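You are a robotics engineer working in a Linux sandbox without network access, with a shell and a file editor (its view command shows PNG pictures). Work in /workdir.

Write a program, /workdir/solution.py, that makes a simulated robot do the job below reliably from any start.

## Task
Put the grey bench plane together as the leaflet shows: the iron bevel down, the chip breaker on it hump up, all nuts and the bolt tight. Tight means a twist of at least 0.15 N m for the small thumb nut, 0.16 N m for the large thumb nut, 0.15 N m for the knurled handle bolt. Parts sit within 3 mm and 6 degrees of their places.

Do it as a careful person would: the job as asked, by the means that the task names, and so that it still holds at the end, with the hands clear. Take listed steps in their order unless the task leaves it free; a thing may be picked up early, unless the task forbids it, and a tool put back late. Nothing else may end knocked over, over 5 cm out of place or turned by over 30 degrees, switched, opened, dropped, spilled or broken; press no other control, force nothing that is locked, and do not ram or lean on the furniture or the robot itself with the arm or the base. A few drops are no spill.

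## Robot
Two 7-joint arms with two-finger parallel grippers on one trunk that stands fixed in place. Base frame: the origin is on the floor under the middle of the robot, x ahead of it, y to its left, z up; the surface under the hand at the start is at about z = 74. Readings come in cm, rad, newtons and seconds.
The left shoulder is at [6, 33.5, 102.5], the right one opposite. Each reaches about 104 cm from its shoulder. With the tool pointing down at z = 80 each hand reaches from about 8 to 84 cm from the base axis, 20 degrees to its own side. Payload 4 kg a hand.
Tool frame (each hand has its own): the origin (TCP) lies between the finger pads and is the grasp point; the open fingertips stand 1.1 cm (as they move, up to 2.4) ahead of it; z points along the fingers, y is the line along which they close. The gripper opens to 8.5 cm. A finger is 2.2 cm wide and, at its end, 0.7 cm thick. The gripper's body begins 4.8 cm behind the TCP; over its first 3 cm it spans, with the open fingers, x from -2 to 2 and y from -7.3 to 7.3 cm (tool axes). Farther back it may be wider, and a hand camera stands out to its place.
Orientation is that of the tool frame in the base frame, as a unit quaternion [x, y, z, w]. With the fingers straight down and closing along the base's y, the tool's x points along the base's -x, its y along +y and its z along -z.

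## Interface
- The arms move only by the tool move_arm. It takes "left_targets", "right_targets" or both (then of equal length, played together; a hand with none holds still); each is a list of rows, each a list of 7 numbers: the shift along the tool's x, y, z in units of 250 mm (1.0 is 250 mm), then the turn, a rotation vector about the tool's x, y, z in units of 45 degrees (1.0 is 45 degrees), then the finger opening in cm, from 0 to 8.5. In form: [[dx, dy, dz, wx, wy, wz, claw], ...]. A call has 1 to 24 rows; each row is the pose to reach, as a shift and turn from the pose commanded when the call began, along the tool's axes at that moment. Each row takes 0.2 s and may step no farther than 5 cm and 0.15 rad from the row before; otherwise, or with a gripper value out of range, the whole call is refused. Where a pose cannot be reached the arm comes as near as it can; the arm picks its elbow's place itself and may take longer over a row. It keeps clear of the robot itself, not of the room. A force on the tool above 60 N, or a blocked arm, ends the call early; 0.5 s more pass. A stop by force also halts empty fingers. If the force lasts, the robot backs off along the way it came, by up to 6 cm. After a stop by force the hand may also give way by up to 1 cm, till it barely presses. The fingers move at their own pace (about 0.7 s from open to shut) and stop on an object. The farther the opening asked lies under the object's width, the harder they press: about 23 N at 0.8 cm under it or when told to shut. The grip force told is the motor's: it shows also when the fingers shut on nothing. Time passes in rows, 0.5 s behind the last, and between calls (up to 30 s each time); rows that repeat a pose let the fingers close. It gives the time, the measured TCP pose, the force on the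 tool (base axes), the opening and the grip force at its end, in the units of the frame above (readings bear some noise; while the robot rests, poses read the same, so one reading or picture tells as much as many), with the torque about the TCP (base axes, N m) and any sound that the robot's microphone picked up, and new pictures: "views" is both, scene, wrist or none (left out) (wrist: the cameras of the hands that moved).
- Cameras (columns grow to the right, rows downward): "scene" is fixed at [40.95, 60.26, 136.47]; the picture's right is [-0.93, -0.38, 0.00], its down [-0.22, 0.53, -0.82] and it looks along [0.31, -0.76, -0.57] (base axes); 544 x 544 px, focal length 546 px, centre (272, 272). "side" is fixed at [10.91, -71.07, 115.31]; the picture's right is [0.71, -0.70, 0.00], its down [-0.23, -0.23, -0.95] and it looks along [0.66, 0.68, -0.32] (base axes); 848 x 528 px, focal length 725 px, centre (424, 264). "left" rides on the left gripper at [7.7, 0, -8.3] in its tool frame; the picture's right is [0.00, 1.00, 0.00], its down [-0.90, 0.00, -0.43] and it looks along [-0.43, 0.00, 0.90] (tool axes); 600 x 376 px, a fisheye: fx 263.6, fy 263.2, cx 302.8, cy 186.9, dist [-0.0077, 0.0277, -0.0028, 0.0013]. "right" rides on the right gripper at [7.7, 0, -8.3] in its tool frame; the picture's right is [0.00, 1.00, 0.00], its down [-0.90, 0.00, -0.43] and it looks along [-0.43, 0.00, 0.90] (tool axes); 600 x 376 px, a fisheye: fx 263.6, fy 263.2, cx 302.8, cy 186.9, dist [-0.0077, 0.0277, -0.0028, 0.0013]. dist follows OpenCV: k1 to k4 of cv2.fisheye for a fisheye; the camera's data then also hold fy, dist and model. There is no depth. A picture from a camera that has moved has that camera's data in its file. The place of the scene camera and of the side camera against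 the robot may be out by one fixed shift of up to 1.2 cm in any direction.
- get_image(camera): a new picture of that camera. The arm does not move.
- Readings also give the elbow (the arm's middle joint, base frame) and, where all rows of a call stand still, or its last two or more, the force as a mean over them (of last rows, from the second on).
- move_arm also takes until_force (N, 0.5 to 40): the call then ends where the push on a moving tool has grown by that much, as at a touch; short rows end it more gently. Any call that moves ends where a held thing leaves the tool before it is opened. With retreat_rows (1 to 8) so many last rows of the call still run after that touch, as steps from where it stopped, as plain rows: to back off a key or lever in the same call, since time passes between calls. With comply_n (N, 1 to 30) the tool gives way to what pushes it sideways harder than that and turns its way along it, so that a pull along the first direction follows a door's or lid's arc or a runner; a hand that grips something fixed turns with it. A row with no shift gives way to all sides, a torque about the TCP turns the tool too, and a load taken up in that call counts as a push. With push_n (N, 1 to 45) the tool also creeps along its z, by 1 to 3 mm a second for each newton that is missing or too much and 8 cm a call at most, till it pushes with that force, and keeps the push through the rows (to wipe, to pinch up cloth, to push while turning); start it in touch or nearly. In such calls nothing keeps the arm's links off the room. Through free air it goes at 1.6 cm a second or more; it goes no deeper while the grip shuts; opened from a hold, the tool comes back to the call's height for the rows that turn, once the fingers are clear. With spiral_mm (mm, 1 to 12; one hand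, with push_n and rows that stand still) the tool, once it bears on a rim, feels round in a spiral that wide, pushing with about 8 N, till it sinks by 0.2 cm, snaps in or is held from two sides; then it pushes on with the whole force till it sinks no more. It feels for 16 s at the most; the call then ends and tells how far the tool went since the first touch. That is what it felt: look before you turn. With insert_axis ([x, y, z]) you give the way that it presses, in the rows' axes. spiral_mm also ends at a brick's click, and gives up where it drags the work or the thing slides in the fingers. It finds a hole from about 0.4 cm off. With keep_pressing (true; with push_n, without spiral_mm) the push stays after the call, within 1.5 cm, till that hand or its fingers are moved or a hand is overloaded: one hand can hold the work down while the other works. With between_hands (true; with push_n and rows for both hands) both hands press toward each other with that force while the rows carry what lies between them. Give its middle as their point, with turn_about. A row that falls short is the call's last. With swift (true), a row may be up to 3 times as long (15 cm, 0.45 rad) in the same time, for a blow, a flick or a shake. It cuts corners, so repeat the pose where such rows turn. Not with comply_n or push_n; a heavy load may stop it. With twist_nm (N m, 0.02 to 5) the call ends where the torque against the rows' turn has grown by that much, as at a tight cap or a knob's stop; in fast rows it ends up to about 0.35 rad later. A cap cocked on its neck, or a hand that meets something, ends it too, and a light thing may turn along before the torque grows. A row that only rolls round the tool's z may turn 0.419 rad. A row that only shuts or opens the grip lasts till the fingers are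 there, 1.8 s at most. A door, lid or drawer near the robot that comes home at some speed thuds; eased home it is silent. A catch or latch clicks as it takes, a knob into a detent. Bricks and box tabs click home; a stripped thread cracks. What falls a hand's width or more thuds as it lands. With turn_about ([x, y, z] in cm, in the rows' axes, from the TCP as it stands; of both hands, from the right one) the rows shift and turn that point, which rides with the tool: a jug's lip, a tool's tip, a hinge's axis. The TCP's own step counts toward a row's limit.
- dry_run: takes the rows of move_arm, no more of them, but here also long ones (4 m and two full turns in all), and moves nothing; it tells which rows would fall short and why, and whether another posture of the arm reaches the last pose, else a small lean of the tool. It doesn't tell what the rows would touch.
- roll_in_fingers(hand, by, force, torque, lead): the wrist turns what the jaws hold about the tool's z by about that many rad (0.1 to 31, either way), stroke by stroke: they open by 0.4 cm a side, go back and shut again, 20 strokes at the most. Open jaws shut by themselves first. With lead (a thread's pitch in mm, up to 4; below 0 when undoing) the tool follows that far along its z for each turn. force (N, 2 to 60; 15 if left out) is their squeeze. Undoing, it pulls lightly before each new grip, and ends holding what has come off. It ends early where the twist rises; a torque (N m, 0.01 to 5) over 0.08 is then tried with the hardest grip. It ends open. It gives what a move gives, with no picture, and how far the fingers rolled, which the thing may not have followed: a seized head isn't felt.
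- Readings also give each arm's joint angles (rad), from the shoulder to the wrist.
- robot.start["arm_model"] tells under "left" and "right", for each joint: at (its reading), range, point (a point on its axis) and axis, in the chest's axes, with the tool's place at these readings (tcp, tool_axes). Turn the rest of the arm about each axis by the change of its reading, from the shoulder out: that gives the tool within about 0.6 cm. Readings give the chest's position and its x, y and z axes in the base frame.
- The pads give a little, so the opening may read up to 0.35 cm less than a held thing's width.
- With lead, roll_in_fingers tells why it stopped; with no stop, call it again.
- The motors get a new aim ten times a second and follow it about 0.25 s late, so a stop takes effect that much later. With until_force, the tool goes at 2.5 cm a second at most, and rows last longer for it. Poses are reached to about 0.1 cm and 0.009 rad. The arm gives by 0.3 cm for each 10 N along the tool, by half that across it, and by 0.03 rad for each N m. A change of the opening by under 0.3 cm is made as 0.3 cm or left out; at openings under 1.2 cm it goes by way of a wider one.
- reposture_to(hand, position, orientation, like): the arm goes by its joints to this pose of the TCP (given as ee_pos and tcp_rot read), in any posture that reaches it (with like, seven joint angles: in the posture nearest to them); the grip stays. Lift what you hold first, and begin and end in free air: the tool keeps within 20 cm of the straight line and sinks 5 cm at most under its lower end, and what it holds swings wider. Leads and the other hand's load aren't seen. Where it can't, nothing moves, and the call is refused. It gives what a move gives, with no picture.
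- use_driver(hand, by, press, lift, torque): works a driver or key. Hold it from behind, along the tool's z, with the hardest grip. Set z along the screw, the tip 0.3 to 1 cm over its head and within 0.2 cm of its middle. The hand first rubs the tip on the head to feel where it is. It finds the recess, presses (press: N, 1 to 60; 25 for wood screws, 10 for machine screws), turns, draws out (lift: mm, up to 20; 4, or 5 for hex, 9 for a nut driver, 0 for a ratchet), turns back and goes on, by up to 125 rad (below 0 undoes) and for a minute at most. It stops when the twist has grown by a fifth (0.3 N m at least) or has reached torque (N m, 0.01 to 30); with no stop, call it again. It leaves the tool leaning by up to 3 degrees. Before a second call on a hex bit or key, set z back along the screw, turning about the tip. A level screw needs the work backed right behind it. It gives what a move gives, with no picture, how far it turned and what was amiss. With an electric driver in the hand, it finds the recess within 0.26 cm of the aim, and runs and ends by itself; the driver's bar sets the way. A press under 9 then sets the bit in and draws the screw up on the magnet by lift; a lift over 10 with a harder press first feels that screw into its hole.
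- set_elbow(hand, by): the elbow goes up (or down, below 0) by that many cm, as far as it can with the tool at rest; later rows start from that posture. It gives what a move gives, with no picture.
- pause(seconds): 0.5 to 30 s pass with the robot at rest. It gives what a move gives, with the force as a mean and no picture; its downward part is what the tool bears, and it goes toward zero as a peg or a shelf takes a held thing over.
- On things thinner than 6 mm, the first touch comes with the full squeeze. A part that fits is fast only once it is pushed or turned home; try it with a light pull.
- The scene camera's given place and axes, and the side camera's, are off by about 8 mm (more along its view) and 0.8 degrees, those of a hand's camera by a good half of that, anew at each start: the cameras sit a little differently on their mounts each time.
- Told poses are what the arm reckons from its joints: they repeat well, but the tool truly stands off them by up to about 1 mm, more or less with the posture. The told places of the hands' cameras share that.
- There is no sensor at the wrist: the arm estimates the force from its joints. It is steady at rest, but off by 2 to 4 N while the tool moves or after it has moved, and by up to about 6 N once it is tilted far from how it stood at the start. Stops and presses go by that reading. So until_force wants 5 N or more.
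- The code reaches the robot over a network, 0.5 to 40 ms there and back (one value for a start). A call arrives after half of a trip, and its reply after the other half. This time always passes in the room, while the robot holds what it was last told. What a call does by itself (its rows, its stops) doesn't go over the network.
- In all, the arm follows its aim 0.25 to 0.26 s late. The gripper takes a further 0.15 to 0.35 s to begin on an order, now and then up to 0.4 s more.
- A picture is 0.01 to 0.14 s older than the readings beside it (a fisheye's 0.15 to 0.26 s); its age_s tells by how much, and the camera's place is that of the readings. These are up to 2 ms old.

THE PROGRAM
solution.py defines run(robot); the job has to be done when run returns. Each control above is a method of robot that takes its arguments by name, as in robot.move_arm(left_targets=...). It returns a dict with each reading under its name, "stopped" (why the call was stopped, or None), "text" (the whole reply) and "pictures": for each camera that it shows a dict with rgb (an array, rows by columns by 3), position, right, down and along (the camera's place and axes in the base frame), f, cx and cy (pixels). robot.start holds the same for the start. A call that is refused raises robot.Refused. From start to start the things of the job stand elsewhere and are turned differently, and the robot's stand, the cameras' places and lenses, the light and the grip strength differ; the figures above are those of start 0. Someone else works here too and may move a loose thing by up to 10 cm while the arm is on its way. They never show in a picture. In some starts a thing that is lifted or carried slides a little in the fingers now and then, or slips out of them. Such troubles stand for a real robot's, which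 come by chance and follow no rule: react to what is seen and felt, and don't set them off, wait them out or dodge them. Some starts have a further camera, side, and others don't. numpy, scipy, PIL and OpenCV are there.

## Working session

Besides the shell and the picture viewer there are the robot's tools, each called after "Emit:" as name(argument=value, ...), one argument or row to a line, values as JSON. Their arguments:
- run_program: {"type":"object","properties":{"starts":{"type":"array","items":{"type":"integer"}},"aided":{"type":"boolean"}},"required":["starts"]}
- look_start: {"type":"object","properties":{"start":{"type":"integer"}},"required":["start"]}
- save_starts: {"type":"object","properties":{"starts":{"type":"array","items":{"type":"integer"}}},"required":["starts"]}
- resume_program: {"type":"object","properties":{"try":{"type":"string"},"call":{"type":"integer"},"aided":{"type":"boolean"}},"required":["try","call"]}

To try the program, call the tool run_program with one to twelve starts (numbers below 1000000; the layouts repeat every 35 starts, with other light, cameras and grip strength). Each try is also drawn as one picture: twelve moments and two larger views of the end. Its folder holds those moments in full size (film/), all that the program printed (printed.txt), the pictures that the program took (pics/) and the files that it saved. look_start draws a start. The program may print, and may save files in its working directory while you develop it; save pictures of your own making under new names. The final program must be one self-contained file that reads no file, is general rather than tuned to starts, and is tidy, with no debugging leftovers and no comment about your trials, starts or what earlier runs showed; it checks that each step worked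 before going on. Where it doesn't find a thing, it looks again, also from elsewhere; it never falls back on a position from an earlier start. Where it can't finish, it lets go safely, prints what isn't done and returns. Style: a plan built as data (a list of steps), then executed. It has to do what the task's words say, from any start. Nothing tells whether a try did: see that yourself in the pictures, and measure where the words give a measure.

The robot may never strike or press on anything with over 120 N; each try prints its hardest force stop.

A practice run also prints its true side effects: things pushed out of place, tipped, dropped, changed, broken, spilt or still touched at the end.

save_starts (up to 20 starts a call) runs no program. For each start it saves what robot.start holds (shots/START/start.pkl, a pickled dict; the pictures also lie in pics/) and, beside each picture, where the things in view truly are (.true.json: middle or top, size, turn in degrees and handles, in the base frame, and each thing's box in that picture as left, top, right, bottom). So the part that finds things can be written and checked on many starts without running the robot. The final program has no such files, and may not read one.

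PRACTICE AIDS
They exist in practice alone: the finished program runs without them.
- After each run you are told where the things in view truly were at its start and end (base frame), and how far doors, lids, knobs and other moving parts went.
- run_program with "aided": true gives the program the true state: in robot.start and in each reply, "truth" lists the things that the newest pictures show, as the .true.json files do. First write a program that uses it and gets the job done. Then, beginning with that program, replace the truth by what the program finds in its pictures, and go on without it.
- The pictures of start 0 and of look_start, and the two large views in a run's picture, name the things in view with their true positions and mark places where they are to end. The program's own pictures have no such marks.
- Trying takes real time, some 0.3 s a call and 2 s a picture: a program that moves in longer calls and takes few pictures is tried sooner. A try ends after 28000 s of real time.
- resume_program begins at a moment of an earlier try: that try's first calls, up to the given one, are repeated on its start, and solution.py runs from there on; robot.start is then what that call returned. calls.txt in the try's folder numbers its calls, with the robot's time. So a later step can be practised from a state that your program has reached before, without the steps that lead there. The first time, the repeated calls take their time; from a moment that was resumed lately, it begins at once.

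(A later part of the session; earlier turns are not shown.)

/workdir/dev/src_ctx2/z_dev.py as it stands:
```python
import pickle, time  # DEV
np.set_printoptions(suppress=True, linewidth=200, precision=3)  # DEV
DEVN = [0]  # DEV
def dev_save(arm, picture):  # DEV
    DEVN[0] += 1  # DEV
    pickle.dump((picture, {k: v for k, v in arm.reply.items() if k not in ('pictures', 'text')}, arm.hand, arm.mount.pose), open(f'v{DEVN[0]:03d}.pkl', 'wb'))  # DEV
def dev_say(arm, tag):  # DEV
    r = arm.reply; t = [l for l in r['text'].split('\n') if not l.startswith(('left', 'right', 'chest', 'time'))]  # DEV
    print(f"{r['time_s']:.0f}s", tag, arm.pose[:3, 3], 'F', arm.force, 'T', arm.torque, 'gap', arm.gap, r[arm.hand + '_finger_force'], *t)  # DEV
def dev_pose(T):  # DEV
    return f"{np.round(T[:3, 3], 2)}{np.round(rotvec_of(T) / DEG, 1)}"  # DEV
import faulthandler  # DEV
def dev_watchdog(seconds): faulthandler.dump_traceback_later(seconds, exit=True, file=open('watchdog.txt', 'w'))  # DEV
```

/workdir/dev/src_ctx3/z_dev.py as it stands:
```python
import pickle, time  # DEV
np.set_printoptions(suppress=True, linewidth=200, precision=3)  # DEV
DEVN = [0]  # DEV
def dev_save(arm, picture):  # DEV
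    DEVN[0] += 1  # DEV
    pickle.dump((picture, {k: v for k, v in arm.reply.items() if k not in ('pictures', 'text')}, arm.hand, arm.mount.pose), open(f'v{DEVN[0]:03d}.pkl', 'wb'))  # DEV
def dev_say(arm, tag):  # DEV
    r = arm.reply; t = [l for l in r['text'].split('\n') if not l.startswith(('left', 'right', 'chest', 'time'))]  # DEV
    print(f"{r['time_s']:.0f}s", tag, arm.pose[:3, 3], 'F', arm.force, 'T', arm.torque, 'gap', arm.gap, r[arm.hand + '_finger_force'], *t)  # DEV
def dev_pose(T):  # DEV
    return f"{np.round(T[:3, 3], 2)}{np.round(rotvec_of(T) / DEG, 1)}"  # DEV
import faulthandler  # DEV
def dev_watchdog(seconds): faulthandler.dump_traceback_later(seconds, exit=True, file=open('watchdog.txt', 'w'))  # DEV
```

```bash
cd /workdir && cat src/g_bench.py
```

```text
# ---------------------------------------------------------------- planning

SIGHT_LINE = np.linspace((7.7, 0, -8.3), (2.4, 0, -1), 10)


@dataclass
class Stage:
    """Where a part changes holds: on the bench, or in the air if a taker is named."""

    pose: np.ndarray
    taker: Arm = None
    grasp: Grasp = None
    twin: np.ndarray = None


def rate(arm, grasp, tool, obstacles):
    """How well an arm gets its tool to a pose for a grasp, from 0 to 1."""
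    if lowest(tool, grasp.width) + grasp.overhang < BENCH - 0.1:
        return 0.0
    ease = min(arm.ease(tool), arm.ease(tool @ shift(z=-6)))
    if ease <= 0:
        return 0.0
    tool = tool @ shift(z=-1.7 * grasp.overhang)
    room = min(clearance(tool, grasp.width, obstacles.data), *(
        clearance(tool @ shift(z=-back), grasp.opening, obstacles.data) for back in (0, 2.5, 5, 10)))
    sight = obstacles.query(apply(tool, SIGHT_LINE))[0].min()
    comfort = 0.88 + 0.03 * room - 0.02 * abs(arm.posture(tool)[6])
    return np.sqrt(ease) * ramp(room, 0.1, 0.6) * ramp(sight, -0.3, 1.5) * comfort


class Planner:
    """What is known of the things on the bench, and the ways that it leaves the arms."""

    CARRY = BENCH + 3.8
    MEETING = shift(54, 0, 99)

    def __init__(self, robot, kinds):
        self.arms = [Arm(robot, "right"), Arm(robot, "left")]
        self.parts = {name: Part(kind, np.eye(4), lost=True) for name, kind in kinds.items()}
        self.body = self.parts["body"]
        self.fixtures, self.taken = np.empty((0, 3)), np.empty((0, 2))

    def known(self):
        found = [part for part in self.parts.values() if not part.lost]
        return found + [block for part in found for block in stand(part)]

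    def other(self, arm):
        return self.arms[1 - self.arms.index(arm)]

    def obstacles(self, without=None):
        return np.concatenate([self.fixtures, *(
            part.points for part in self.known() if without not in part.lineage())])

    def obstacles_near(self, pose, without):
        points = self.obstacles(without)
        return cKDTree(points[norm(points - pose[:3, 3], axis=1) < 35])

    def clear_height(self, arm, path):
        """The least height of the tool at which the hand and its load get along a path."""
        other = self.other(arm)
        tree = cKDTree(np.r_[self.obstacles(arm.load), hand_points(other.pose, other.gap)])
        carried = hand_points(np.eye(4), max(arm.gap, arm.claw))
        if arm.load:
            carried = np.r_[carried, apply(arm.load.place, arm.load.shape.skin)]
        height = min(pose[2, 3] for pose in path)
        for pose in path:
            while height < 125:
                points = apply(arm.raised(pose, height), carried)
                gaps = tree.query(points, distance_upper_bound=2.2)[0]
                if points[:, 2].min() > self.CARRY and np.isinf(gaps).all():
                    break
                height = max(height, pose[2, 3]) + 1
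        return height

    def best_hold(self, arm, grasp, part, pose, obstacles=None):
        """The merit of a grasp for a part at a pose, and the twin of the pose that earns it."""
        obstacles = obstacles or self.obstacles_near(pose, part)
        tool = inverse(part.place) if (arm.load, arm.grasp) == (part, grasp) else grasp.tool
        merits = [rate(arm, grasp, pose @ twin @ tool, obstacles) for twin in part.shape.twins]
        return max(merits), pose @ part.shape.twins[np.argmax(merits)]

    def best_twin(self, arm, grasp, part, pose):
        merit, twin = self.best_hold(arm, grasp, part, pose)
        if not merit:
            raise Trouble("there is no room for the hand")
        return twin

    def merits(self, part, pose, fitting=False):
        """The merit of each pair of arm and grasp for a part at a pose."""
        obstacles, merits = self.obstacles_near(pose, part), {}
        for arm, grasp in itertools.product(self.arms, part.shape.grasps):
            worth = grasp.fitting if fitting else 1
            merits[arm, grasp] = worth and worth * self.best_hold(arm, grasp, part, pose, obstacles)[0]
        return merits

    def free_places(self, part, rest, yaws):
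        """For each yaw, the roomiest place for a part that is near both arms."""
        tree = cKDTree(np.r_[self.taken, self.obstacles(part)[:, :2]])
        spots = lattice((36, -33, BENCH), (76, 34, BENCH + 1), 1.5).reshape(-1, 3)
        stretch = np.max([norm((spots - arm.shoulder)[:, :2], axis=1) for arm in self.arms], 0)
        skin = part.shape.skin[::len(part.shape.skin) // int(15 * part.shape.radius) + 1]
        for yaw in yaws[:1 if part.shape.round and abs(rest[2, 2]) > 0.99 else None]:
            pose = turn(Z * yaw * DEG) @ rest
            room = tree.query(spots[:, None, :2] + apply(pose, skin)[:, :2])[0].min(1).clip(0, 4)
            merit = room - 0.04 * stretch - 0.4 * (stretch - 66).clip(0) - 100 * (room < 1)
            if room.max() >= 1:
                yield shift(*spots[merit.argmax()]) @ pose

    def changes_on_bench(self, part):
        """The ways from one hold to another by putting the part down in between."""
        for rest in part.shape.rests if not part.shape.perch else []:
            for pose in self.free_places(part, rest, range(0, 360, 60)):
                holds = [entry for entry in self.merits(part, pose).items() if entry[1]]
                for (first, a), (second, b) in itertools.permutations(holds, 2):
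                    yield first, second, (0.5 if rest[2, 2] > 0.99 else 0.3) * a * b, Stage(pose)

    def changes_in_air(self, part):
        """The ways from one hold to another by passing the part from hand to hand."""
        kind, (right, left) = part.shape, self.arms
        obstacles = self.obstacles_near(self.MEETING, part)
        for a, b, twin in itertools.product(kind.grasps, kind.grasps, kind.twins[::3]):
            tool_a, tool_b = a.tool, twin @ b.tool
            facing = tool_a[:3, 2] - tool_b[:3, 2]
            room = norm(facing) > 1.2 and min(
                clearance(tool_a, gap_a, hand_points(tool_b, gap_b)) for gap_a, gap_b in
                [(a.width, b.width), (a.width, b.opening), (a.opening, b.width)])
            if room > 0.2:
                level = turn(swing(unit(facing), Y)) @ shift(*-kind.middle)
                pose = max((self.MEETING @ turn(Y * k * 30 * DEG) @ level for k in range(12)),
                           key=lambda pose: min(right.ease(pose @ tool_a), left.ease(pose @ tool_b)))
                merit = 0.25 * ramp(room, 0, 0.6) * rate(right, a, pose @ tool_a, obstacles) * rate(
                    left, b, pose @ tool_b, obstacles)
                yield (right, a), (left, b), merit, Stage(pose, left, b, twin)
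                yield (left, b), (right, a), merit, Stage(pose @ twin, right, a, inverse(twin))

    def route(self, part, goal):
        """The arm and grasp that start a part on its way to a goal, and its next stage if any."""
        value = self.merits(part, goal, fitting=True)
        if part.carrier in self.arms:
            start = {(part.carrier, part.carrier.grasp): 1}
        else:
            start = self.merits(part, part.pose)
        ideal, stages = max(start.values()) * max(value.values()), {}

        def worth(hold):
            return start[hold] * value[hold]

        if max(map(worth, start)) < 0.3 * ideal:
            changes = [*self.changes_on_bench(part), *self.changes_in_air(part)]
            for first, second, merit, stage in changes * 3:
                if merit * value[second] > value[first]:
                    value[first], stages[first] = merit * value[second], stage
        best = max(start, key=worth)
        print(f"   route {best[0].hand} g{part.shape.grasps.index(best[1])} {start[best]:.2f}*{value[best]:.2f} of {ideal:.2f}", best in stages and (dev_pose(stages[best].pose), bool(stages[best].taker)))  # DEV
        if not worth(best):
            raise Trouble("no hand can get it there")
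        return *best, stages.get(best)


# ---------------------------------------------------------------- handling

FINE, COARSE = [6, 3, 2, 1.5], [18, 12, 8, 5, 3, 2, 1.5]


class Handler(Planner):
    """Finds the parts and carries them about."""

    # Where the left arm looks at the bench from: x, y, yaw and tilt. The right one mirrors it.
    STATIONS = [(40, 35, 70, 0), (62, 32, 10, 20), (62, 8, -20, 20),
                (56, 8, -100, 0), (40, 12, -30, 0), (50, -5, 50, 0)]
    STANDOFF = shift(z=-4.5)

    def travel(self, arm, goal, alone=True):
        """Go up, across and down, no higher than it takes to clear everything."""
        other = self.other(arm)
        if alone and not other.is_at(other.home, 3, 0.3):
            self.travel(other, other.home, alone=False)
        path = [arm.aim, *arm.between(arm.aim, goal)]
        height = self.clear_height(arm, path)
        across = [arm.raised(pose, height) for pose in path]
        corners = [arm.aim, *across[:1] * 2 * bool(height > arm.aim[2, 3]), *across[1:-1],
                   *across[-1:] * 2 * bool(height > goal[2, 3]), goal]
        if arm.follow([row for a, b in zip(corners, corners[1:]) for row in arm.between(a, b, 4.5)]):
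            dev_drift(arm)  # DEV
            return
        dev_say(arm, "SHORT " + dev_pose(inverse(goal) @ arm.pose) + str(arm.joints))  # DEV
        if arm.stopped:
            raise Trouble("the hand met something on its way")
        arm.line(arm.raised(arm.aim, max(height + 8, 104)))
        if not (arm.reposture(arm.raised(goal, max(height + 8, 104))) and arm.line(goal)):
            raise Trouble("the arm does not get there")

    def look_from(self, arm, pose):
        pose = arm.raised(pose, self.clear_height(arm, [pose]))
        if not arm.is_at(pose, 0.5, 0.05):
            self.travel(arm, pose)
        return arm.look()

    def look_round(self, arm, point):
        """Views of a point on the bench from three sides."""
        x, y = (point - arm.shoulder)[:2]
        centre = point[:2] - 4 * unit(np.array([x, y]))
        return [self.look_from(arm, pointing_down(*centre, z, np.arctan2(y, x) + yaw * DEG)
                               @ shift(abs(yaw) / 25)) for yaw, z in [(-90, 98), (0, 93), (90, 98)]]

    def sweep(self):
        """Views of the whole bench."""
        return [self.look_from(arm, pointing_down(x, y * arm.side, 104, yaw * DEG * arm.side)
                               @ turn(Y * tilt * DEG))
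                for arm in self.arms for x, y, yaw, tilt in self.STATIONS]

    def survey(self):
        """Calibrate the hand cameras, find the parts and map what else is on the bench."""
        for arm in self.arms:
            if not arm.reposture(arm.home):
                arm.line(arm.home)
        views = self.sweep()
        for arm in self.arms:
            learn_wood([view for view in views if view.arm is arm])
        if not find_body(views, self.body):
            raise Trouble("the plane's body is nowhere to be seen")
        for arm in self.arms[::-1]:
            views += self.look_round(arm, self.body.middle)
        fit_mounts(views, [self.body], [8, 5, 3, 2.5])
        if edge_support(views[-3:], self.body) < 0.5:
            raise Trouble("the plane's body is not where it was")
        self.body.lost = False
        scan = Scan(views, *WORKSPACE)
        for part in sorted(self.parts.values(), key=lambda part: -len(part.shape.skin)):
            if part.lost:
                iron = self.parts["iron"]
                part.pose = (iron if part.shape is BREAKER and not iron.lost else self.body).pose
                scan.find(part, self.known())
        plain = [part for part in self.known() if edge_support(views, part) > 0.7]
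        fit_mounts(views, plain or [self.body], [4, 3, 2, 2, 1.5])
        ground = Ground(scan, self.known())
        blocks = [part.points for part in self.known() if part.shape is BLOCK]
        self.fixtures, self.taken = np.concatenate([ground.points, *blocks]), ground.taken

    def search(self, part):
        """Look for a lost part round its last place, and then over the whole bench."""
        arm = min(self.arms, key=lambda arm: (not arm.load, norm(arm.shoulder - part.middle)))
        if not arm.load:
            arm.claw = WIDE
        last = np.clip(part.middle, (42, -45, 0), (85, 42, 200))
        views = self.look_round(arm, last)
        Scan(views, last[:2] - 22, last[:2] + 22).find(part, self.known())
        if part.lost:
            Scan(views + self.sweep(), *WORKSPACE).find(part, self.known())
        if part.lost:
            raise Trouble("it is nowhere to be seen")

    def locate(self, views, part):
        """Fit a loose part to close views of it."""
        frame = shift(*part.middle)
        trials = [(part.pose, frame, NEARBY, [8, 4, 2, 1.5]), (part.pose, frame, NEARBY, COARSE)]
        trials += [(shift(*part.middle[:2], BENCH) @ rest, frame, NEARBY, COARSE)
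                   for rest in part.shape.rests if part.shape.round and abs(rest[2, 2]) > 0.99]
        trials += [(part.pose, frame, LOOSE, COARSE[1:])]
        support = best_fit(views, part, trials, self.known())
        dev_check("locate", part, support, views)  # DEV
        if support < 0.45:
            part.pose, part.lost = trials[0][0], True
            raise Trouble("it is not where it was")

    def locate_load(self, view, carried=True):
        """Fit what a hand holds; once it has been carried, it may have slid in the fingers."""
        arm, part = view.arm, view.arm.load
        held, points, frame = part.pose, part.points, arm.pose @ shift(z=fingertip(arm.gap) - 0.6)
        support = best_fit([view], part, [(held, frame, GRIPPED, FINE)])
        moved = norm(part.points - points, axis=1).mean()
        if support < 0.45 or (carried and moved > 0.06 + 0.01 * part.shape.radius):
            print(f"   SLID? {support:.2f} {moved:.2f}")  # DEV
            support = best_fit([view], part, [(held, frame, SLID, FINE), (held, frame, SLID, COARSE)])
        dev_check(f"load {moved:.2f} " + dev_pose(part.place @ arm.grasp.tool), part, support, [view])  # DEV

    def reach_in(self, arm, tool):
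        """Bring the open fingers in from the standoff, feeling for anything in their way."""
        arm.line(tool @ self.STANDOFF)
        for _ in range(3):
            if arm.line(tool, 0.5, until_force=8) or arm.is_at(tool, 0.25, 0.05):
                return
        dev_say(arm, "BLOCKED " + dev_pose(inverse(tool) @ arm.pose))  # DEV
        tips = [(0, side * (arm.gap / 2 + 0.6), fingertip(arm.gap) + 0.1) for side in (-1, 1)]
        self.fixtures = np.r_[self.fixtures, apply(arm.pose, tips)]
        arm.line(tool @ self.STANDOFF)
        raise Trouble("something is in the way of the fingers")

    def grab(self, arm, part, grasp):
        tool = part.pose @ grasp.tool
        tool = shift(z=max(0, BENCH + 0.05 - lowest(tool, grasp.width))) @ tool
        self.reach_in(arm, tool)
        arm.grip(0)
        dev_say(arm, "grab")  # DEV
        if abs(arm.gap - grasp.width) > 0.35:
            arm.grip(grasp.opening)
            arm.line(tool @ self.STANDOFF)
            raise Trouble("the fingers missed it")
        part.ride_on(arm)
        arm.load, arm.grasp = part, grasp
        error = part.place @ grasp.tool
        part.place = shift(*error[:3, 3] * (X + Z)) @ turn(rotvec_of(error) * Y) @ inverse(grasp.tool)

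    def take(self, arm, part, grasp):
        arm.claw, views = grasp.opening, []
        part.pose = self.best_twin(arm, grasp, part, part.pose)
        views.append(self.look_from(arm, part.pose @ grasp.tool @ shift(0, 6, -11)))
        self.locate(views, part)
        part.pose = self.best_twin(arm, grasp, part, part.pose)
        self.travel(arm, part.pose @ grasp.tool @ self.STANDOFF)
        views.append(arm.look())
        self.locate(views, part)
        part.pose = self.best_twin(arm, grasp, part, part.pose)
        self.grab(arm, part, grasp)
        self.locate_load(arm.look(), carried=False)
        arm.slide(2 * Z, 1.0)

    def put_down(self, arm, pose):
        pose = self.best_twin(arm, arm.grasp, arm.load, pose)
        self.travel(arm, shift(z=2) @ pose @ inverse(arm.load.place))
        self.locate_load(arm.look())
        tool = shift(z=-0.1) @ pose @ inverse(arm.load.place)
        if not arm.line(tool, 0.3, until_force=6) and not arm.is_at(tool, 0.3, 0.05):
            arm.line(tool, 0.3, until_force=8)
        dev_say(arm, "put down " + dev_pose(inverse(tool) @ arm.pose))  # DEV
        part = arm.load
        arm.let_go()
        part.pose = pose

    def hand_over(self, giver, stage):
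        part, taker = giver.load, stage.taker
        self.travel(giver, stage.pose @ inverse(part.place))
        self.locate_load(giver.look())
        copied = Part(part.shape, part.pose @ stage.twin)
        taker.claw = stage.grasp.opening
        self.travel(taker, copied.pose @ stage.grasp.tool @ shift(z=-10), alone=False)
        self.grab(taker, copied, stage.grasp)
        part.carrier, part.place, taker.load = taker, copied.place, part
        giver.let_go(taker, back=10)
        self.locate_load(taker.look(), carried=False)

    def fetch(self, part, goal):
        """Get a part into a hand that can put it at a goal, and return that arm."""
        if part.lost:
            self.search(part)
        for _ in range(4):
            arm, grasp, stage = self.route(part, goal)
            if arm.load is not part:
                self.take(arm, part, grasp)
            if not stage:
                return arm
            if stage.taker:
                self.hand_over(arm, stage)
            else:
                self.put_down(arm, stage.pose)
        raise Trouble("no hand got the right hold on it")
```

```bash
cd /workdir && cat src/a_geometry.py src/c_models.py src/e_motion.py
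```

```text
import copy
import itertools
from dataclasses import dataclass

import cv2
import numpy as np
from scipy import ndimage
from scipy.spatial import ConvexHull, cKDTree
from scipy.spatial.transform import Rotation


# ---------------------------------------------------------------- geometry

X, Y, Z = np.eye(3)
DEG = np.pi / 180
norm = np.linalg.norm


def unit(v):
    return v / (norm(v, axis=-1, keepdims=True) + 1e-20)


def ramp(value, zero, one):
    return np.clip((value - zero) / (one - zero), 0, 1)


def shift(x=0.0, y=0.0, z=0.0):
    pose = np.eye(4)
    pose[:3, 3] = x, y, z
    return pose


def turn(rotvec):
    pose = np.eye(4)
    pose[:3, :3] = cv2.Rodrigues(np.array(rotvec, float))[0]
    return pose


def rotvec_of(pose):
    return Rotation.from_matrix(pose[:3, :3]).as_rotvec()


def inverse(pose):
    result = np.eye(4)
    result[:3, :3] = pose[:3, :3].T
    result[:3, 3] = -pose[:3, 3] @ pose[:3, :3]
    return result


def rigid(pose):
    """A pose freed of the rounding errors that products of poses pile up."""
    return shift(*pose[:3, 3]) @ turn(rotvec_of(pose))


def apply(pose, points):
    return np.asarray(points) @ pose[:3, :3].T + pose[:3, 3]


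def swing(a, b):
    """The shortest rotation vector that takes direction a to direction b."""
    axis = np.cross(a, b + 1e-8 * X)
    return unit(axis) * np.arctan2(norm(axis), np.dot(a, b))


def about(point, rotvec):
    """A turn about an axis through a point."""
    return shift(*point) @ turn(rotvec) @ shift(*-np.asarray(point))


DOWN = turn(X * np.pi)


def pointing_down(x, y, z, yaw):
    """The tool pointing down, with its camera on the side that the yaw names."""
    return shift(x, y, z) @ turn(Z * yaw) @ DOWN


# ------------------------------------------------ the gripper, in the tool frame

WIDE = 8.5
PAD = Shape(bar([(-1.17, -3.87, 0.03, 0.25), (1.27, -3.87, 0.03, 0.25)]))


def fingertip(gap):
    """How far the fingertips stand ahead of the TCP at an opening."""
    return np.sqrt(5.72 ** 2 - (gap / 2 - 0.48) ** 2) - 3.2


def hand_boxes(gap):
    """Boxes (low corner, high corner) round the half of the hand with positive y."""
    tip, y = fingertip(gap), gap / 2
    return np.array([
        [(-1.15, y, tip - 3.9), (1.15, y + 0.7, tip)],
        [(-0.9, y, tip - 4.2), (0.9, y + 1.35, tip - 0.6)],
        [(-1.45, y, tip - 6), (1.45, y + 3.6, tip - 3.8)],
        [(-1.45, y + 1, tip - 7.5), (1.45, max(y + 3.6, 5.6), tip - 5.4)],
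        [(-2, max(0.6, y - 1.5), -5.5), (2, y + 1.3, tip - 5.4)],
        [(-2, 0, -10), (2, 7.3, -4.8)],
        [(-5.6, 0, -35), (4.5, 4.5, -8.4)],
        [(3.7, 0, -13), (10.1, 2.2, -8.1)],
        [(3.7, 0, -17.5), (8.6, 4.7, -13.3)]])


def box_corners(box):
    return np.stack(np.meshgrid(*box.T), -1).reshape(-1, 3)


def finger_hulls(gap):
    """Corners of the boxes that the hand's own camera looks at."""
    return [box_corners(box) * [1, side, 1] for box in hand_boxes(gap)[:6] for side in (-1, 1)]


def hand_points(tool, gap):
    """Points spread through the hand."""
    half = np.concatenate([
        np.stack(np.meshgrid(*(np.linspace(a, b, int((b - a) / 1.2) + 3) for a, b in box.T)),
                 -1).reshape(-1, 3) for box in hand_boxes(gap)])
    return apply(tool, np.concatenate([half, half * [1, -1, 1]]))


def clearance(tool, gap, points):
    """How near the hand comes to any of some points, up to 4 cm."""
    x, y, z = apply(inverse(tool), points).T
    near = np.stack([x, np.abs(y), z], 1)[(np.abs(x - 2) < 12) & (np.abs(y) < 11) & (z < 6.5)]
    boxes = hand_boxes(gap)
    outside = np.maximum(boxes[:, :1] - near, near - boxes[:, 1:]).clip(0)
    return norm(outside, axis=2).min(initial=4)


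def lowest(tool, gap):
    """The height of the hand's lowest corner."""
    upward = np.array([tool[2, 0], -abs(tool[2, 1]), tool[2, 2]])
    return tool[2, 3] + (hand_boxes(gap) * upward).min(1).sum(1).min()


@dataclass(eq=False)
class Grasp:
    """Where the tool stands in a part's frame to hold it across a width."""

    tool: np.ndarray
    width: float
    fitting: float  # how well it suits putting the part on, from 0 to 1
    overhang: float  # how far the fingertips reach past the part where nothing stops them

    @property
    def opening(self):
        return min(self.width + 1.5, WIDE)


def grasps(width, x, z, pitch=0, fitting=0.0, overhang=0.0, frame=np.eye(4)):
    """Fingers closing along y with their tips at x and z, the camera on either side."""
    tool = frame @ shift(x, 0, z) @ turn(Y * pitch * DEG) @ DOWN @ shift(z=-fingertip(width))
    return [Grasp(tool, width, fitting, overhang),
            Grasp(tool @ turn(Z * np.pi), width, 0.7 * fitting, overhang)]


# ------------------------------------------- the plane's parts, measured in cm
# In every part's frame x runs towards the plane's heel and z along the way it goes on.

BENCH = 74.0
SOLE = 0.5
CHEEK = [(-13.3, 0.78), (-11, 1.17), (-9, 2.15), (-7, 3.79), (-6, 4.31), (-4.7, 4.58),
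         (-3.5, 4.49), (-2, 3.77), (0, 2.13), (3, 1.15), (9.7, 0.76)]
HANDLE_SECTIONS = [(0, -3.74, 3.65), (0.9, -3.77, 3.66), (1.5, -2.78, 3.65), (2.1, -1.48, 3.6),
                   (2.7, -1.14, 3.5), (3.8, -0.82, 3.31), (5.5, -0.97, 2.65), (7.5, -1.58, 1.7),
                   (8.4, -1.9, 1.52), (9.3, -2.17, 1.42), (9.8, -2.15, 1.68),
                   (10.3, -2.08, 2.17), (10.9, -1.77, 3.21), (11.38, -1.27, 3.87)]
BED = shift(-10.01) @ turn(-Y * 45 * DEG) @ shift(5.4)
GREY, BRASS, BROWN, OTHER = range(4)

BODY = Kind(
    bar([(x, 0, SOLE, half) for x, half in
         [(-14.8, 1.4), (-14.4, 2.49), (-13.6, 3.1), (11.8, 3.1), (14.3, 2.4), (14.8, 1.15)]]),
    *(bar([(x, 0, top, 0.2) for x, top in CHEEK], shift(y=y)) for y in (-2.9, 2.9)),
    Loft([(-7.81, -2.7), (-6.26, -2.7), (-6.26, 2.7), (-7.81, 2.7)],
         [(0, 0, 1, 1), (SOLE, 0, 1, 1)], hollow=True),
    pin(0.38, 6.72, shift(-12.21, 0, SOLE)), pin(0.3, 1.6, shift(3.6, 0, SOLE)),
    pin(0.3, 0.9, shift(7.6, 0, SOLE), 0.25), pin(0.3, 0.9, shift(13, 0, SOLE), 0.25),
    bore(10.6, 0.33, SOLE),
    colour=GREY, grasps=grasps(6.2, -1.6, 0.6))
FROG = Kind(
    bar([(-9.75, 0, 0.26, 2.6), (-5.06, 0, 4.95, 2.6), (-5.05, 3.11, 4.96, 2.6),
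         (-3.55, 5.43, 6.46, 2.6), (-3.15, 6.05, 6.06, 2.6)]),
    bar([(-5.4, 0, 0.72, 1.8), (1.4, 0, 0.72, 1.8)]), bore(0, 0.44, 0.72),
    pin(0.39, 2.15, BED), pin(0.29, 1.28, BED @ shift(3), 0.25),
    *(bar([(-4.65, 0, 0.01, 0.49), (3.54, 0, 0.01, 0.49)], BED @ shift(y=y))
      for y in (-2.08, 2.08)),
    colour=GREY, grasps=[
        *grasps(5.2, -4.6, 3.6, fitting=1), *grasps(5.2, -6.7, 1.3, 40),
        *grasps(3.6, -0.4, 0.36, 90), *grasps(3.6, 0, 0.9, 180),
        *(grasp for pitch in (0, 40, 140, 180) for grasp in grasps(
            0.72, 0, 0, pitch, frame=shift(-0.1, 0, 0.36) @ turn(X * 90 * DEG)))])
HANDLE = Kind(
    Loft(oval(power=3.6), [(z, (a + b) / 2, (b - a) / 2, 1.15 + 0.004 * z)
                           for z, a, b in HANDLE_SECTIONS]),
    bore(0, 0.36, 11.38),
    colour=BROWN, grasps=[
        *grasps(2.39, -0.2, 8.5, fitting=1), *grasps(2.39, -0.2, 8, 30), *grasps(2.39, 0, 8, -30),
        *grasps(2.33, 0.8, 2.5, 180),
        *(grasp for pitch in (-90, -45, 45, 90) for grasp in grasps(
            3.25, -0.35 * np.sign(pitch), 0, pitch,
            frame=shift(0.5, 0, 6.3) @ turn(-Y * 21 * DEG) @ turn(Z * 90 * DEG)))])
IRON = Kind(
    bar([(-6, 0.24, 0.26, 2.555), (-5.45, 0, 0.26, 2.555), (8.15, 0, 0.26, 2.555),
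         (10.52, 0, 0.26, 1.57)]),
    bore(0, 0.44, 0.26), bore(3, 0.35, 0.26),
    colour=GREY, perch=1.6, grasps=[
        *grasps(5.1, 2.5, -0.5, fitting=1, overhang=0.6),
        *grasps(5.1, -1, 0.76, 180, overhang=0.6), *grasps(5.1, 6, 0.76, 180, overhang=0.6)])
BREAKER = Kind(
    bar([(-5.85, 0, 0.05, 2.55), (-5.4, 0.25, 0.42, 2.55), (-4.9, 0.32, 0.5, 2.55),
         (-4, 0, 0.18, 2.55), (4.74, 0, 0.18, 2.55), (6.34, 0, 0.18, 1.65)]),
    bore(0, 0.44, 0.18), bore(3, 0.36, 0.18),
    colour=GREY, perch=1.6, grasps=[
        *grasps(5.1, 1.1, -0.5, fitting=1, overhang=0.6),
        *grasps(5.1, -2.2, 0.68, 180, overhang=0.6), *grasps(5.1, 4, 0.68, 180, overhang=0.6)])
CAP = Kind(
    bar([(-4.98, 0.25, 0.35, 2.41), (-4.6, 0.33, 0.67, 2.41), (-3.97, 0.3, 0.84, 2.41),
         (-3.8, 0, 0.84, 2.41), (-0.8, 0, 0.84, 2.41), (0.79, 0, 0.84, 1.86),
         (1.97, 0, 0.84, 1.27), (4.81, 0, 0.84, 1.15), (5.44, 0, 0.84, 0.55)]),
    bore(0, 0.47, 0.84), bore(3, 0.39, 0.84),
    colour=BRASS, perch=1.6, grasps=[
        *grasps(2.5, 3.2, 0.05, fitting=1, overhang=0.1), *grasps(4.82, -2.3, 0.72, 180)])
SMALL_NUT = Kind(
    lathe([(0, 0.76), (0.63, 0.76), (0.63, 1.04), (1.8, 1.04)]), bore(0, 0.325, 1.8),
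    colour=BRASS, grasps=[
        grasps(2.08, 0, 0.6, fitting=1)[0], *grasps(2.08, -0.2, 0.65, 25),
        *grasps(2.08, -0.07, 0.98, 45), grasps(1.52, 0, 0.42, 180)[0]])
LARGE_NUT = Kind(
    lathe([(0, 0.82), (0.45, 0.82), (0.45, 1.59), (1.4, 1.59)]), bore(0, 0.325, 1.4),
    colour=BRASS, grasps=[
        grasps(3.15, 0, 0.45, fitting=1)[0], *grasps(3.15, -0.4, 0.6, 22),
        *grasps(3.15, -0.45, 0.95, 45), grasps(1.64, 0, 0.38, 180)[0]])
RING = Kind(
    lathe([(0, 1.57), (0.8, 1.57)]), bore(0, 0.43, 0.8),
    colour=GREY, grasps=[grasps(3.18, 0, 0.15, fitting=1)[0], *grasps(3.18, -0.5, 0.54, 22)])
KNOB = Kind(
    lathe([(0, 1.34), (0.3, 1.27), (0.8, 1.05), (1.4, 0.93), (2, 0.99), (2.5, 1.3), (3, 1.63),
           (3.6, 1.78), (4.2, 1.69), (4.7, 1.42), (5.05, 1.09), (5.2, 0.78)]),
    bore(0, 0.42, 5.2),
    colour=BROWN, grasps=[
        grasps(3.5, 0, 2.3, fitting=1)[0], *grasps(3.5, -0.45, 2.6, 25),
        *grasps(3.5, -0.6, 2.9, 42), grasps(2.65, 0, 0.9, 180)[0]])
BOLT = Kind(
    lathe([(0, 0.28), (12.1, 0.28), (12.1, 1.09), (13.2, 1.09)]),
    colour=BRASS, perch=0.6, grasps=[
        grasps(2.2, 0, 12.2, fitting=1)[0], *grasps(0.56, -0.65, 9.3, 90)])
BLOCK = Shape(lathe([(0, 2.5), (4.9, 2.5)]))


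# ------------------------------------------------------------------ motion

class Trouble(Exception):
    """A step did not go as planned."""


class Arm:
    """One arm with its gripper and camera."""

    NEAREST, FARTHEST = 27.0, 72.0  # from the shoulder to the wrist
    SHARPEST = 1.95  # the wrist's bend

    def __init__(self, robot, hand):
        self.robot, self.hand = robot, hand
        self.side = 1 if hand == "left" else -1
        model = robot.start["arm_model"][hand]
        joints = np.array([*model["point"][1::2], model["tcp"]])
        self.shoulder = joints[0] + robot.start["chest position"]
        self.upper, self.fore, self.stem = norm(np.diff(joints, axis=0), axis=1)
        self.home = pointing_down(32, 52 * self.side, 106, 40 * DEG * self.side)
        self.mount = Mount()
        self.claw, self.load, self.grasp = WIDE, None, None
        self.note(robot.start)
        self.aim = self.pose

    def note(self, reply):
        def reading(name):
            return np.array(reply[f"{self.hand}_{name}"])
        rotation = Rotation.from_quat(reading("tcp_rot")).as_rotvec()
        self.pose = shift(*reading("ee_pos")) @ turn(rotation)
        self.force, self.torque = reading("contact_force"), reading("ft_torque")
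        self.gap, self.squeeze = float(reading("finger_gap")), float(reading("finger_force"))
        self.joints, self.stopped = reading("joint angles"), reply["stopped"]
        self.reply = reply  # DEV

    def wrist(self, pose):
        """The way from the shoulder to the wrist."""
        return pose[:3, 3] - self.stem * pose[:3, 2] - self.shoulder

    def posture(self, pose):
        """The joint angles that reach a pose with the elbow up."""
        x, y, z = self.wrist(pose)
        cosine = (x * x + y * y + z * z - self.upper ** 2 - self.fore ** 2)
        elbow = np.arccos(np.clip(cosine / (2 * self.upper * self.fore), -1, 1))
        heading = np.arctan2(y, x)
        lean = np.arctan2(np.hypot(x, y), z) - np.arctan2(
            self.fore * np.sin(elbow), self.upper + self.fore * np.cos(elbow))
        hand = (turn(Z * heading) @ turn(Y * (lean + elbow))).T @ pose
        sway, roll = np.arctan2(hand[1, 2], hand[0, 2]), np.arctan2(-hand[2, 1], hand[2, 0])
        bend = np.arccos(np.clip(hand[2, 2], -1, 1))
        return np.array([-heading * self.side, lean, 0, elbow, sway * self.side, bend,
                         roll * self.side])

    def ease(self, pose):
        """How far a pose is from the arm's limits: below 0 out of reach, 1 comfortable."""
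        distance, (sway, bend, roll) = norm(self.wrist(pose)), self.posture(pose)[4:]
        return min(1, (self.FARTHEST - distance) / 4, (distance - self.NEAREST) / 5,
                   (2.2 - abs(sway)) / 0.4, (bend - 0.2) / 0.2, (self.SHARPEST - bend) / 0.2,
                   (2.6 - abs(roll)) / 0.5)

    def raised(self, pose, height):
        """A pose brought up to a height, and towards the shoulder or away till it is in reach."""
        pose = shift(z=max(0, height - pose[2, 3])) @ pose
        outward = unit(self.wrist(pose) * (X + Y))
        trials = (shift(*outward * way) @ pose for way in sorted(range(-40, 15), key=abs))
        return next((trial for trial in trials if self.NEAREST < norm(self.wrist(trial)) < self.FARTHEST
                     and self.posture(trial)[5] < self.SHARPEST), pose)

    def between(self, start, goal, stride=4.0):
        """Poses along a straight line, rolling the way round that the wrist allows."""
        tilt = swing(start[:3, 2], goal[:3, 2])
        twist = rotvec_of(inverse(turn(tilt) @ start) @ goal)[2]
        way = goal[:3, 3] - start[:3, 3]
        if not norm(way) < 200:
            raise Trouble("a goal lies outside the workspace")

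        def at(t):
            return shift(*way * t) @ about(start[:3, 3], tilt * t) @ start @ turn(Z * twist * t)

        if abs(twist) + norm(way) / 30 > 0.6:
            rolls = np.unwrap([self.posture(at(t))[6] for t in np.linspace(0, 1, 6)])
            twist -= 2 * np.pi * round(self.side * rolls[-1] / (2 * np.pi))
        rows = int(max(norm(way) / stride, np.hypot(norm(tilt), twist) / 0.13)) + 1
        return [at(k / rows) for k in range(1, rows + 1)]

    def follow(self, poses, claws=None, touching=False, **options):
        """Play poses as rows of move_arm; False if the robot stopped early or fell short."""
        claws = claws or [self.claw] * len(poses)
        for first in range(0, len(poses), 24):
            rows, back = [], inverse(self.aim)
            for pose, claw in zip(poses[first:first + 24], claws[first:first + 24]):
                step = back @ pose
                rows.append(np.r_[step[:3, 3] / 25, rotvec_of(step) / (45 * DEG), claw].tolist())
            self.note(self.robot.move_arm(**{f"{self.hand}_targets": rows}, **options))
            self.aim, self.claw = rigid(pose), claw
            arrived = not self.stopped and self.is_at(pose, 1.0, 0.06)
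            if not arrived or not (touching or self.is_at(pose, 0.2, 0.015)):
                self.aim = self.pose
            self.check_load()
            if not arrived:
                return False
        return True

    def check_load(self):
        if self.load and (self.squeeze < 4 or self.gap < 0.7 * self.grasp.width - 0.2):
            self.load.ride_on(None)
            self.load.lost, self.load = True, None
            self.grip(self.grasp.opening)
            raise Trouble("it slipped out of the fingers")

    def is_at(self, pose, distance, angle):
        error = inverse(pose) @ self.pose
        return norm(error[:3, 3]) < distance and norm(rotvec_of(error)) < angle

    def line(self, goal, stride=4.0, **options):
        return self.follow(self.between(self.aim, goal, stride), **options)

    def slide(self, way, stride=4.0, **options):
        return self.line(shift(*way) @ self.aim, stride, **options)

    def settle(self, goal):
        """Go to a pose close by, and nudge the tool until its reading agrees."""
        self.line(goal, 1.0)
        for _ in range(3):
            error = inverse(self.pose) @ goal
            if norm(error[:2, 3]) < 0.05:
                break
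            self.follow([self.aim @ shift(*0.55 * error[:3, 3]) @ turn(0.4 * rotvec_of(error))])

    def reposture(self, pose):
        """Go to a pose in free air by the joints, elbow up; False if the robot finds no way."""
        try:
            self.note(self.robot.reposture_to(
                hand=self.hand, position=pose[:3, 3].tolist(), like=self.posture(pose).tolist(),
                orientation=Rotation.from_matrix(pose[:3, :3]).as_quat().tolist()))
        except self.robot.Refused:
            print("reposture refused")  # DEV
            return False
        self.aim = self.pose
        return not self.stopped

    def grip(self, claw):
        self.follow([self.aim], [float(np.clip(claw, 0, WIDE))], touching=True)

    def let_go(self, carrier=None, back=5.0):
        """Leave the load to a carrier or to the bench, and draw the fingers off it."""
        self.load.ride_on(carrier)
        self.load = None
        self.grip(self.gap + 0.9)
        if back:
            self.line(self.aim @ shift(z=-back), 2.0)

    def look(self):
        self.note(self.robot.pause(seconds=0.5))
        self.check_load()
        picture = self.robot.get_image(camera=self.hand)["pictures"][self.hand]
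        dev_save(self, picture)  # DEV
        return View(picture, self)
```

```bash
cd /workdir && cat src/d_vision.py src/z_dev.py
```

```text
# ------------------------------------------------------------------ vision

# How far a thing may be from where it is expected: cm along x, y and z, then rad about them.
CAMERA = (0.5, 0.5, 0.7, 0.01, 0.01, 0.01)
RESTING = (1, 1, 0.005, 0.002, 0.002, 0.2)
NEARBY = (1, 1, 0.08, 0.004, 0.004, 0.1)
LOOSE = (1, 1, 0.5, 0.15, 0.15, 0.2)
GRIPPED = (0.2, 0.1, 0.02, 0.01, 0.02, 0.01)
SLID = (0.6, 0.1, 0.6, 0.01, 0.25, 0.01)
NUDGED = (0.3, 0.3, 0.1, 0.003, 0.003, 0.03)
PINNED = (0.1, 0.1, 0.003, 0.001, 0.001, 0.02)
SEATED = (0.1, 0.1, 0.3, 0.03, 0.03, 0.05)


class Part:
    """A shape that lies on the bench or rides on a carrier: a hand or another part."""

    def __init__(self, shape, place, carrier=None, lost=False):
        self.shape, self.place, self.carrier, self.lost = shape, place, carrier, lost

    @property
    def pose(self):
        return self.carrier.pose @ self.place if self.carrier else self.place

    @pose.setter
    def pose(self, pose):
        self.place = rigid(inverse(self.carrier.pose) @ pose if self.carrier else pose)

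    def ride_on(self, carrier):
        pose, self.carrier = self.pose, carrier
        self.pose = pose

    def lineage(self):
        return [self, *self.carrier.lineage()] if isinstance(self.carrier, Part) else [self]

    @property
    def middle(self):
        return apply(self.pose, self.shape.middle)

    @property
    def points(self):
        return apply(self.pose, self.shape.skin)

    def hides(self, points, eye):
        back = inverse(self.pose)
        return self.shape.hides(apply(back, points), apply(back, eye))


class Mount:
    """How a hand camera truly sits, relative to its told place, and how it sees the bench."""

    def __init__(self):
        self.pose, self.wood = np.eye(4), None


def sample(image, pixels, interpolation=cv2.INTER_LINEAR):
    grid = pixels.reshape(-1, pixels.shape[-2], 2).astype(np.float32)
    values = cv2.remap(image, grid, None, interpolation)
    return values.reshape(pixels.shape[:-1] + image.shape[2:])


class View:
    """A picture from a hand camera."""

    def __init__(self, picture, arm):
        self.lens, self.arm, self.mount, self.tool = picture, arm, arm.mount, arm.pose
        axes = np.stack([picture["right"], picture["down"], picture["along"]], 1)
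        self.told = shift(*picture["position"]) @ turn(rotvec_of(axes))
        self.image = cv2.GaussianBlur(np.float32(picture["rgb"]), (0, 0), 0.5)
        self.colours = None
        self.past_hand = self.free_of_hand(arm.pose, arm.gap)
        self.usable = self.past_hand & ~self.silhouette(arm.load, 3) if arm.load else self.past_hand
        self.pads = [Part(PAD, arm.pose @ shift(0, side * (arm.gap / 2 + 0.27), fingertip(arm.gap)))
                     for side in (-1, 1)]

    def carried_along(self):
        """The view of what the hand holds, as if taken from where the hand is now."""
        view = copy.copy(self)
        view.told, view.usable = self.arm.pose @ inverse(self.tool) @ self.told, self.past_hand
        return view

    @property
    def pose(self):
        return self.told @ self.mount.pose

    def project(self, points):
        x, y, z = np.moveaxis(apply(inverse(self.pose), points), -1, 0)
        lens, radius = self.lens, np.hypot(x, y) + 1e-9
        angle = np.minimum(np.arctan2(radius, z), 1.5)
        if lens.get("model") == "fisheye":
            scale = angle * np.polyval([*lens["dist"][::-1], 1], angle ** 2) / radius
        else:
            scale = np.tan(angle) / radius
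        return np.stack([lens["cx"] + lens["f"] * x * scale,
                         lens["cy"] + lens.get("fy", lens["f"]) * y * scale], -1)

    def free_of_hand(self, tool, gap):
        """The pixels inside the lens's circle that the gripper does not cover."""
        mask = np.zeros(self.image.shape[:2], np.uint8)
        centre = round(self.lens["cx"]), round(self.lens["cy"])
        cv2.circle(mask, centre, int(0.48 * mask.shape[1]), 1, -1)
        mask[[0, 1, -2, -1]] = 0
        for corners in finger_hulls(gap):
            pixels = np.rint(self.project(apply(tool, corners))).astype(np.int32)
            cv2.fillConvexPoly(mask, cv2.convexHull(pixels), 0)
        return cv2.erode(mask, np.ones((5, 5), np.uint8))

    def silhouette(self, part, margin=0):
        mask = np.zeros(self.image.shape[:2], np.uint8)
        for slab in part.shape.slabs:
            pixels = np.rint(self.project(apply(part.pose, slab))).astype(np.int32)
            cv2.fillConvexPoly(mask, cv2.convexHull(pixels), 1)
        return cv2.dilate(mask, np.ones((2 * margin + 1,) * 2, np.uint8))

    def shows(self, pixels):
        return sample(self.usable, pixels, cv2.INTER_NEAREST) > 0


class Outline:
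    """The visible edge samples of one part in one view."""

    STEP = 0.5

    def __init__(self, view, part, others=()):
        if part.carrier is view.arm:
            view, others = view.carried_along(), ()
        self.view, self.part = view, part
        eye = view.pose[:3, 3]
        points, tangents, outside = part.shape.contour(apply(inverse(part.pose), eye))
        pixels = view.project(apply(part.pose, points))
        keep = np.zeros(len(points), bool)
        if len(points):
            keep[np.unique(np.floor(pixels / 2.5) @ [1, 4096], return_index=True)[1]] = True
            keep &= view.shows(pixels) | (part in view.pads)
        for other in others:
            if other is not part and other.carrier is not view.arm and keep.any():
                keep[keep] = ~other.hides(apply(part.pose, outside[keep]), eye)
        self.points, self.tangents = points[keep], tangents[keep]

    def __len__(self):
        return len(self.points)

    def match(self, reach):
        """For each sample: pixels to the nearest clear edge, trust in it, and pixels per cm."""
        view, pose = self.view, self.part.pose
        world = apply(pose, self.points)
        pixels = view.project(world)
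        slope = np.stack([view.project(world + 0.01 * a) - pixels for a in (X, Y, Z)], 2) / 0.01
        along = unit(np.einsum("nij,nj->ni", slope, self.tangents @ pose[:3, :3].T))
        across = along[:, ::-1] * [-1, 1]
        offsets = np.arange(-reach - 1, reach + 1.01, self.STEP)
        line = pixels[:, None] + offsets[:, None] * across[:, None]
        a, b, c = (sample(view.image, line + k * along[:, None], cv2.INTER_CUBIC)
                   for k in (-1.2, 0, 1.2))
        mean = (a + b + c) / 3
        contrast = norm(mean[:, 2:] - mean[:, :-2], axis=2)
        askew = norm(c - a, axis=2)[:, 2:-2] / 2.4
        left, peak, right = contrast[:, :-2], contrast[:, 1:-1], contrast[:, 2:]
        offsets = offsets[2:-2]
        trust = np.clip((peak - 1.5 * askew - 2) / 8, 0, 1) * (peak > left) * (peak >= right)
        merit = trust * np.sqrt(peak) * np.exp(-0.8 * (offsets / reach) ** 2)
        best = np.arange(len(self)), merit.argmax(1)
        bend = np.maximum(2 * peak[best] - left[best] - right[best], 1e-6)
        fine = np.clip((right[best] - left[best]) / (2 * bend), -0.5, 0.5)
        miss = offsets[best[1]] + self.STEP * fine
        return miss, trust[best], np.einsum("ni,nij->nj", across, slope)


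def outlines(views, parts, others=()):
    found = (Outline(view, part, [*parts, *others]) for view in views for part in parts)
    return [outline for outline in found if len(outline) >= 8]


def fit(views, parts, freedom, reaches, others=()):
    """Move parts and mounts until the model edges lie on the picture edges.

    freedom maps each movable thing to (frame, spread): how far it may shift along and turn
    about that frame's axes. A mount's frame is the camera's own, given as None."""
    things = list(freedom)
    stiffness = 1 / np.concatenate([freedom[thing][1] for thing in things]) ** 2
    moved = np.zeros(len(stiffness))
    for reach in reaches:
        seen = outlines(views, parts, others)
        seen += [Outline(view, pad) for view in views for pad in view.pads
                 if view.mount in freedom and reach <= 2]
        for _ in range(3):
            normal, pull = np.diag(stiffness), -stiffness * moved
            for outline in seen:
                miss, trust, slope = outline.match(reach)
                world = apply(outline.part.pose, outline.points)
                rows = np.zeros((len(miss), len(moved)))
                for thing in (*outline.part.lineage(), outline.view.mount):
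                    if thing in freedom:
                        frame, sign = freedom[thing][0], 1
                        if frame is None:
                            frame, sign = outline.view.pose, -1
                        first = 6 * things.index(thing)
                        lever = np.cross(world - frame[:3, 3], slope)
                        rows[:, first:first + 3] = sign * slope @ frame[:3, :3]
                        rows[:, first + 3:first + 6] = sign * lever @ frame[:3, :3]
                weight = trust / (reach ** 2 + 12 * miss ** 2)
                normal += rows.T @ (rows * weight[:, None])
                pull += rows.T @ (miss * weight)
            step = np.linalg.solve(normal, pull)
            moved += step
            for thing, change in zip(things, step.reshape(-1, 6)):
                frame, motion = freedom[thing][0], shift(*change[:3]) @ turn(change[3:])
                if frame is None:
                    thing.pose = thing.pose @ motion
                else:
                    thing.pose = frame @ motion @ inverse(frame) @ thing.pose


def edge_support(views, part, others=()):
    """The share of a part's visible model edges that the pictures confirm."""
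    hits = total = 0
    for outline in outlines(views, [part], others):
        miss, trust, _ = outline.match(1.5)
        hits += np.sum(trust * (np.abs(miss) < 1.2))
        total += len(outline)
    return hits / (total + 5)


def best_fit(views, part, trials, others=()):
    """Fit a part from several (pose, frame, spread, reaches); return the best one's support.

    A later trial has to do clearly better than an earlier one."""
    best, support = part.pose, -1
    for pose, frame, spread, reaches in trials:
        part.pose = pose
        fit(views, [part], {part: (frame, spread)}, reaches, others)
        found = edge_support(views, part, others)
        if found > support + 0.06:
            best, support = part.pose, found
        if support > 0.78:
            break
    part.pose = best
    return support
import pickle, time, sys, zlib, faulthandler, traceback
np.set_printoptions(suppress=True, linewidth=200, precision=3)
DEVN = [0]; DEVT = dict(time=0, truth={}, calls=0); BLOB = None; DEV_PICS = True
def dev_save(arm, picture):
    DEVN[0] += 1
    pickle.dump((picture, {k: v for k, v in arm.reply.items() if k not in ('pictures', 'text')}, arm.hand, arm.mount.pose, dev_state(DEVT['job'], False) if 'job' in DEVT else None, DEVT.get('now')), open(f'v{DEVN[0]:03d}.pkl', 'wb'))
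def dev_say(arm, tag):
    r = arm.reply; t = [l[:110] for l in r['text'].split('\n') if not l.startswith(('left', 'right', 'chest', 'time'))]
    print(f"   {r['time_s']:.0f}s", tag, 'F', arm.force, 'gap', arm.gap, arm.squeeze, *t)
def dev_pose(T):
    return '[' + ' '.join(f'{v:.2f}' for v in T[:3, 3]) + '|' + ' '.join(f'{v:.1f}' for v in rotvec_of(T) / DEG) + ']'
def dev_watchdog(seconds): faulthandler.dump_traceback_later(seconds, exit=True, file=open('watchdog.txt', 'w'))
def dev_drift(arm):
    d = arm.joints - arm.posture(arm.pose)
    if abs(d).max() > 0.9: print('   drift', arm.hand, d, arm.joints)
DEV_NAMES = {'body': 'body', 'frog': 'frog', 'handle': 'plane handle', 'iron': 'iron', 'breaker': 'blued', 'cap': 'lever cap', 'ring': 'ring', 'knob': 'plane knob', 'bolt': 'bolt', 'large nut': 'large', 'frog nut': 'small', 'knob nut': 'small'}
def dev_check(tag, part, support, views, marks=None):
    job = DEVT['job']; name = next((n for n, p in job.parts.items() if p is part), '?'); extra = ''
    ts = [t for t in DEVT.get('now') or [] if DEV_NAMES.get(name, '#') in t['name']]
    if ts:
        mid = apply(part.pose, (-4.6, 0, 1.2)) if part.shape is FROG else part.middle
        t = min(ts, key=lambda t: norm(mid - t['centre'])); extra = f"err {np.round(mid - t['centre'], 2)} tilt {t['tilt']} yaw {t['yaw']}"
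    print(f"   {DEVT['time']:.0f}s v{DEVN[0]} {name} {tag} s={support:.2f}", dev_pose(part.pose) if tag.startswith(('locate', 'plane')) else '', extra)
    if not DEV_PICS: return
    v = views[-1]; k = 2
    im = cv2.resize((255 * (v.lens['rgb'][..., ::-1] / 255) ** .7).astype(np.uint8), None, fx=k, fy=k, interpolation=cv2.INTER_CUBIC)
    for o in outlines([v], list({part, *(marks or []), *([v.arm.load] if v.arm.load else [])}), job.known()):
        m, t, _ = o.match(1.5)
        for q, mm, tt in zip(o.view.project(apply(o.part.pose, o.points)), m, t):
            cv2.circle(im, tuple(np.rint((q + .5) * k - .5).astype(int)), 1, (0, 255, 0) if tt > .3 and abs(mm) < 1.2 else (0, 0, 255), -1)
    cv2.imwrite(f'o{DEVN[0]:03d}.jpg', im)
def dev_state(job, full=True):
    names = {id(p): n for n, p in job.parts.items()}; names.update({id(a): a.hand for a in job.arms})
    return dict(arms=[(a.mount.pose, a.mount.wood, a.claw, a.aim) for a in job.arms], parts={n: (p.place, names.get(id(p.carrier)), p.lost) for n, p in job.parts.items()},
                ground=full and (np.int16(np.rint(job.fixtures * 10)), np.int16(np.rint(job.taken * 10))))
def dev_load(job, state):
    for a, (m, w, c, aim) in zip(job.arms, state['arms']): a.mount.pose, a.mount.wood, a.claw, a.aim = m, w, c, aim
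    things = {**job.parts, **{a.hand: a for a in job.arms}, None: None}
    for n, (place, carrier, lost) in state['parts'].items(): p = job.parts[n]; p.place, p.carrier, p.lost = place, things[carrier], lost
    if state['ground']: job.fixtures, job.taken = (g / 10 for g in state['ground'])
def dev_step(step, job):
    i = PLAN.index(step) if step in PLAN else 99
    print(f"== {i} {step.title} t={DEVT['time']:.0f} call={DEVT['calls']} real={time.time() - DEVT['t0']:.0f}")
    if DEV_PICS: dev_watchdog(1200); pickle.dump((i, DEVT['calls'], dev_state(job)), open(f"s{DEVT['calls']:04d}.pkl", 'wb'))
    if time.time() - DEVT['t0'] > 3600: raise SystemExit('too long')
class DevRobot:
    def __init__(s, r): s.r, s.start, s.Refused = r, r.start, r.Refused
    def __getattr__(s, name):
        def call(**k):
            DEVT['calls'] += 1; reply = getattr(s.r, name)(**k); DEVT['time'] = reply.get('time_s', DEVT['time'])
            if name == 'get_image': DEVT['now'] = reply.get('truth')
            for l in reply['text'].split('\n'):
                if any(w in l for w in ('thud', 'crack', 'click', 'left the tool', 'sound')): print(f"   {DEVT['time']:.0f}s !!", l[:150])
            return reply
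        return call
def dev_restore(job, left):
    DEVT['job'] = job; DEVT['t0'] = time.time()
    if BLOB:
        i, DEVT['calls'], state = pickle.loads(zlib.decompress(BLOB)); dev_load(job, state); del left[:i]
run_plain = run
def run(robot):
    out = sys.stdout; sys.stdout = open('log.txt', 'w', 1)
    try: run_plain(DevRobot(robot))
    except BaseException: traceback.print_exc(file=sys.stdout); print("Trying CRASH", traceback.format_exc()[-300:].replace(chr(10), " "))
    finally:
        sys.stdout = out
        print(*[l for l in open('log.txt') if l.startswith(('Trying', 'Not done', 'The plane'))][:8], sep='')
```

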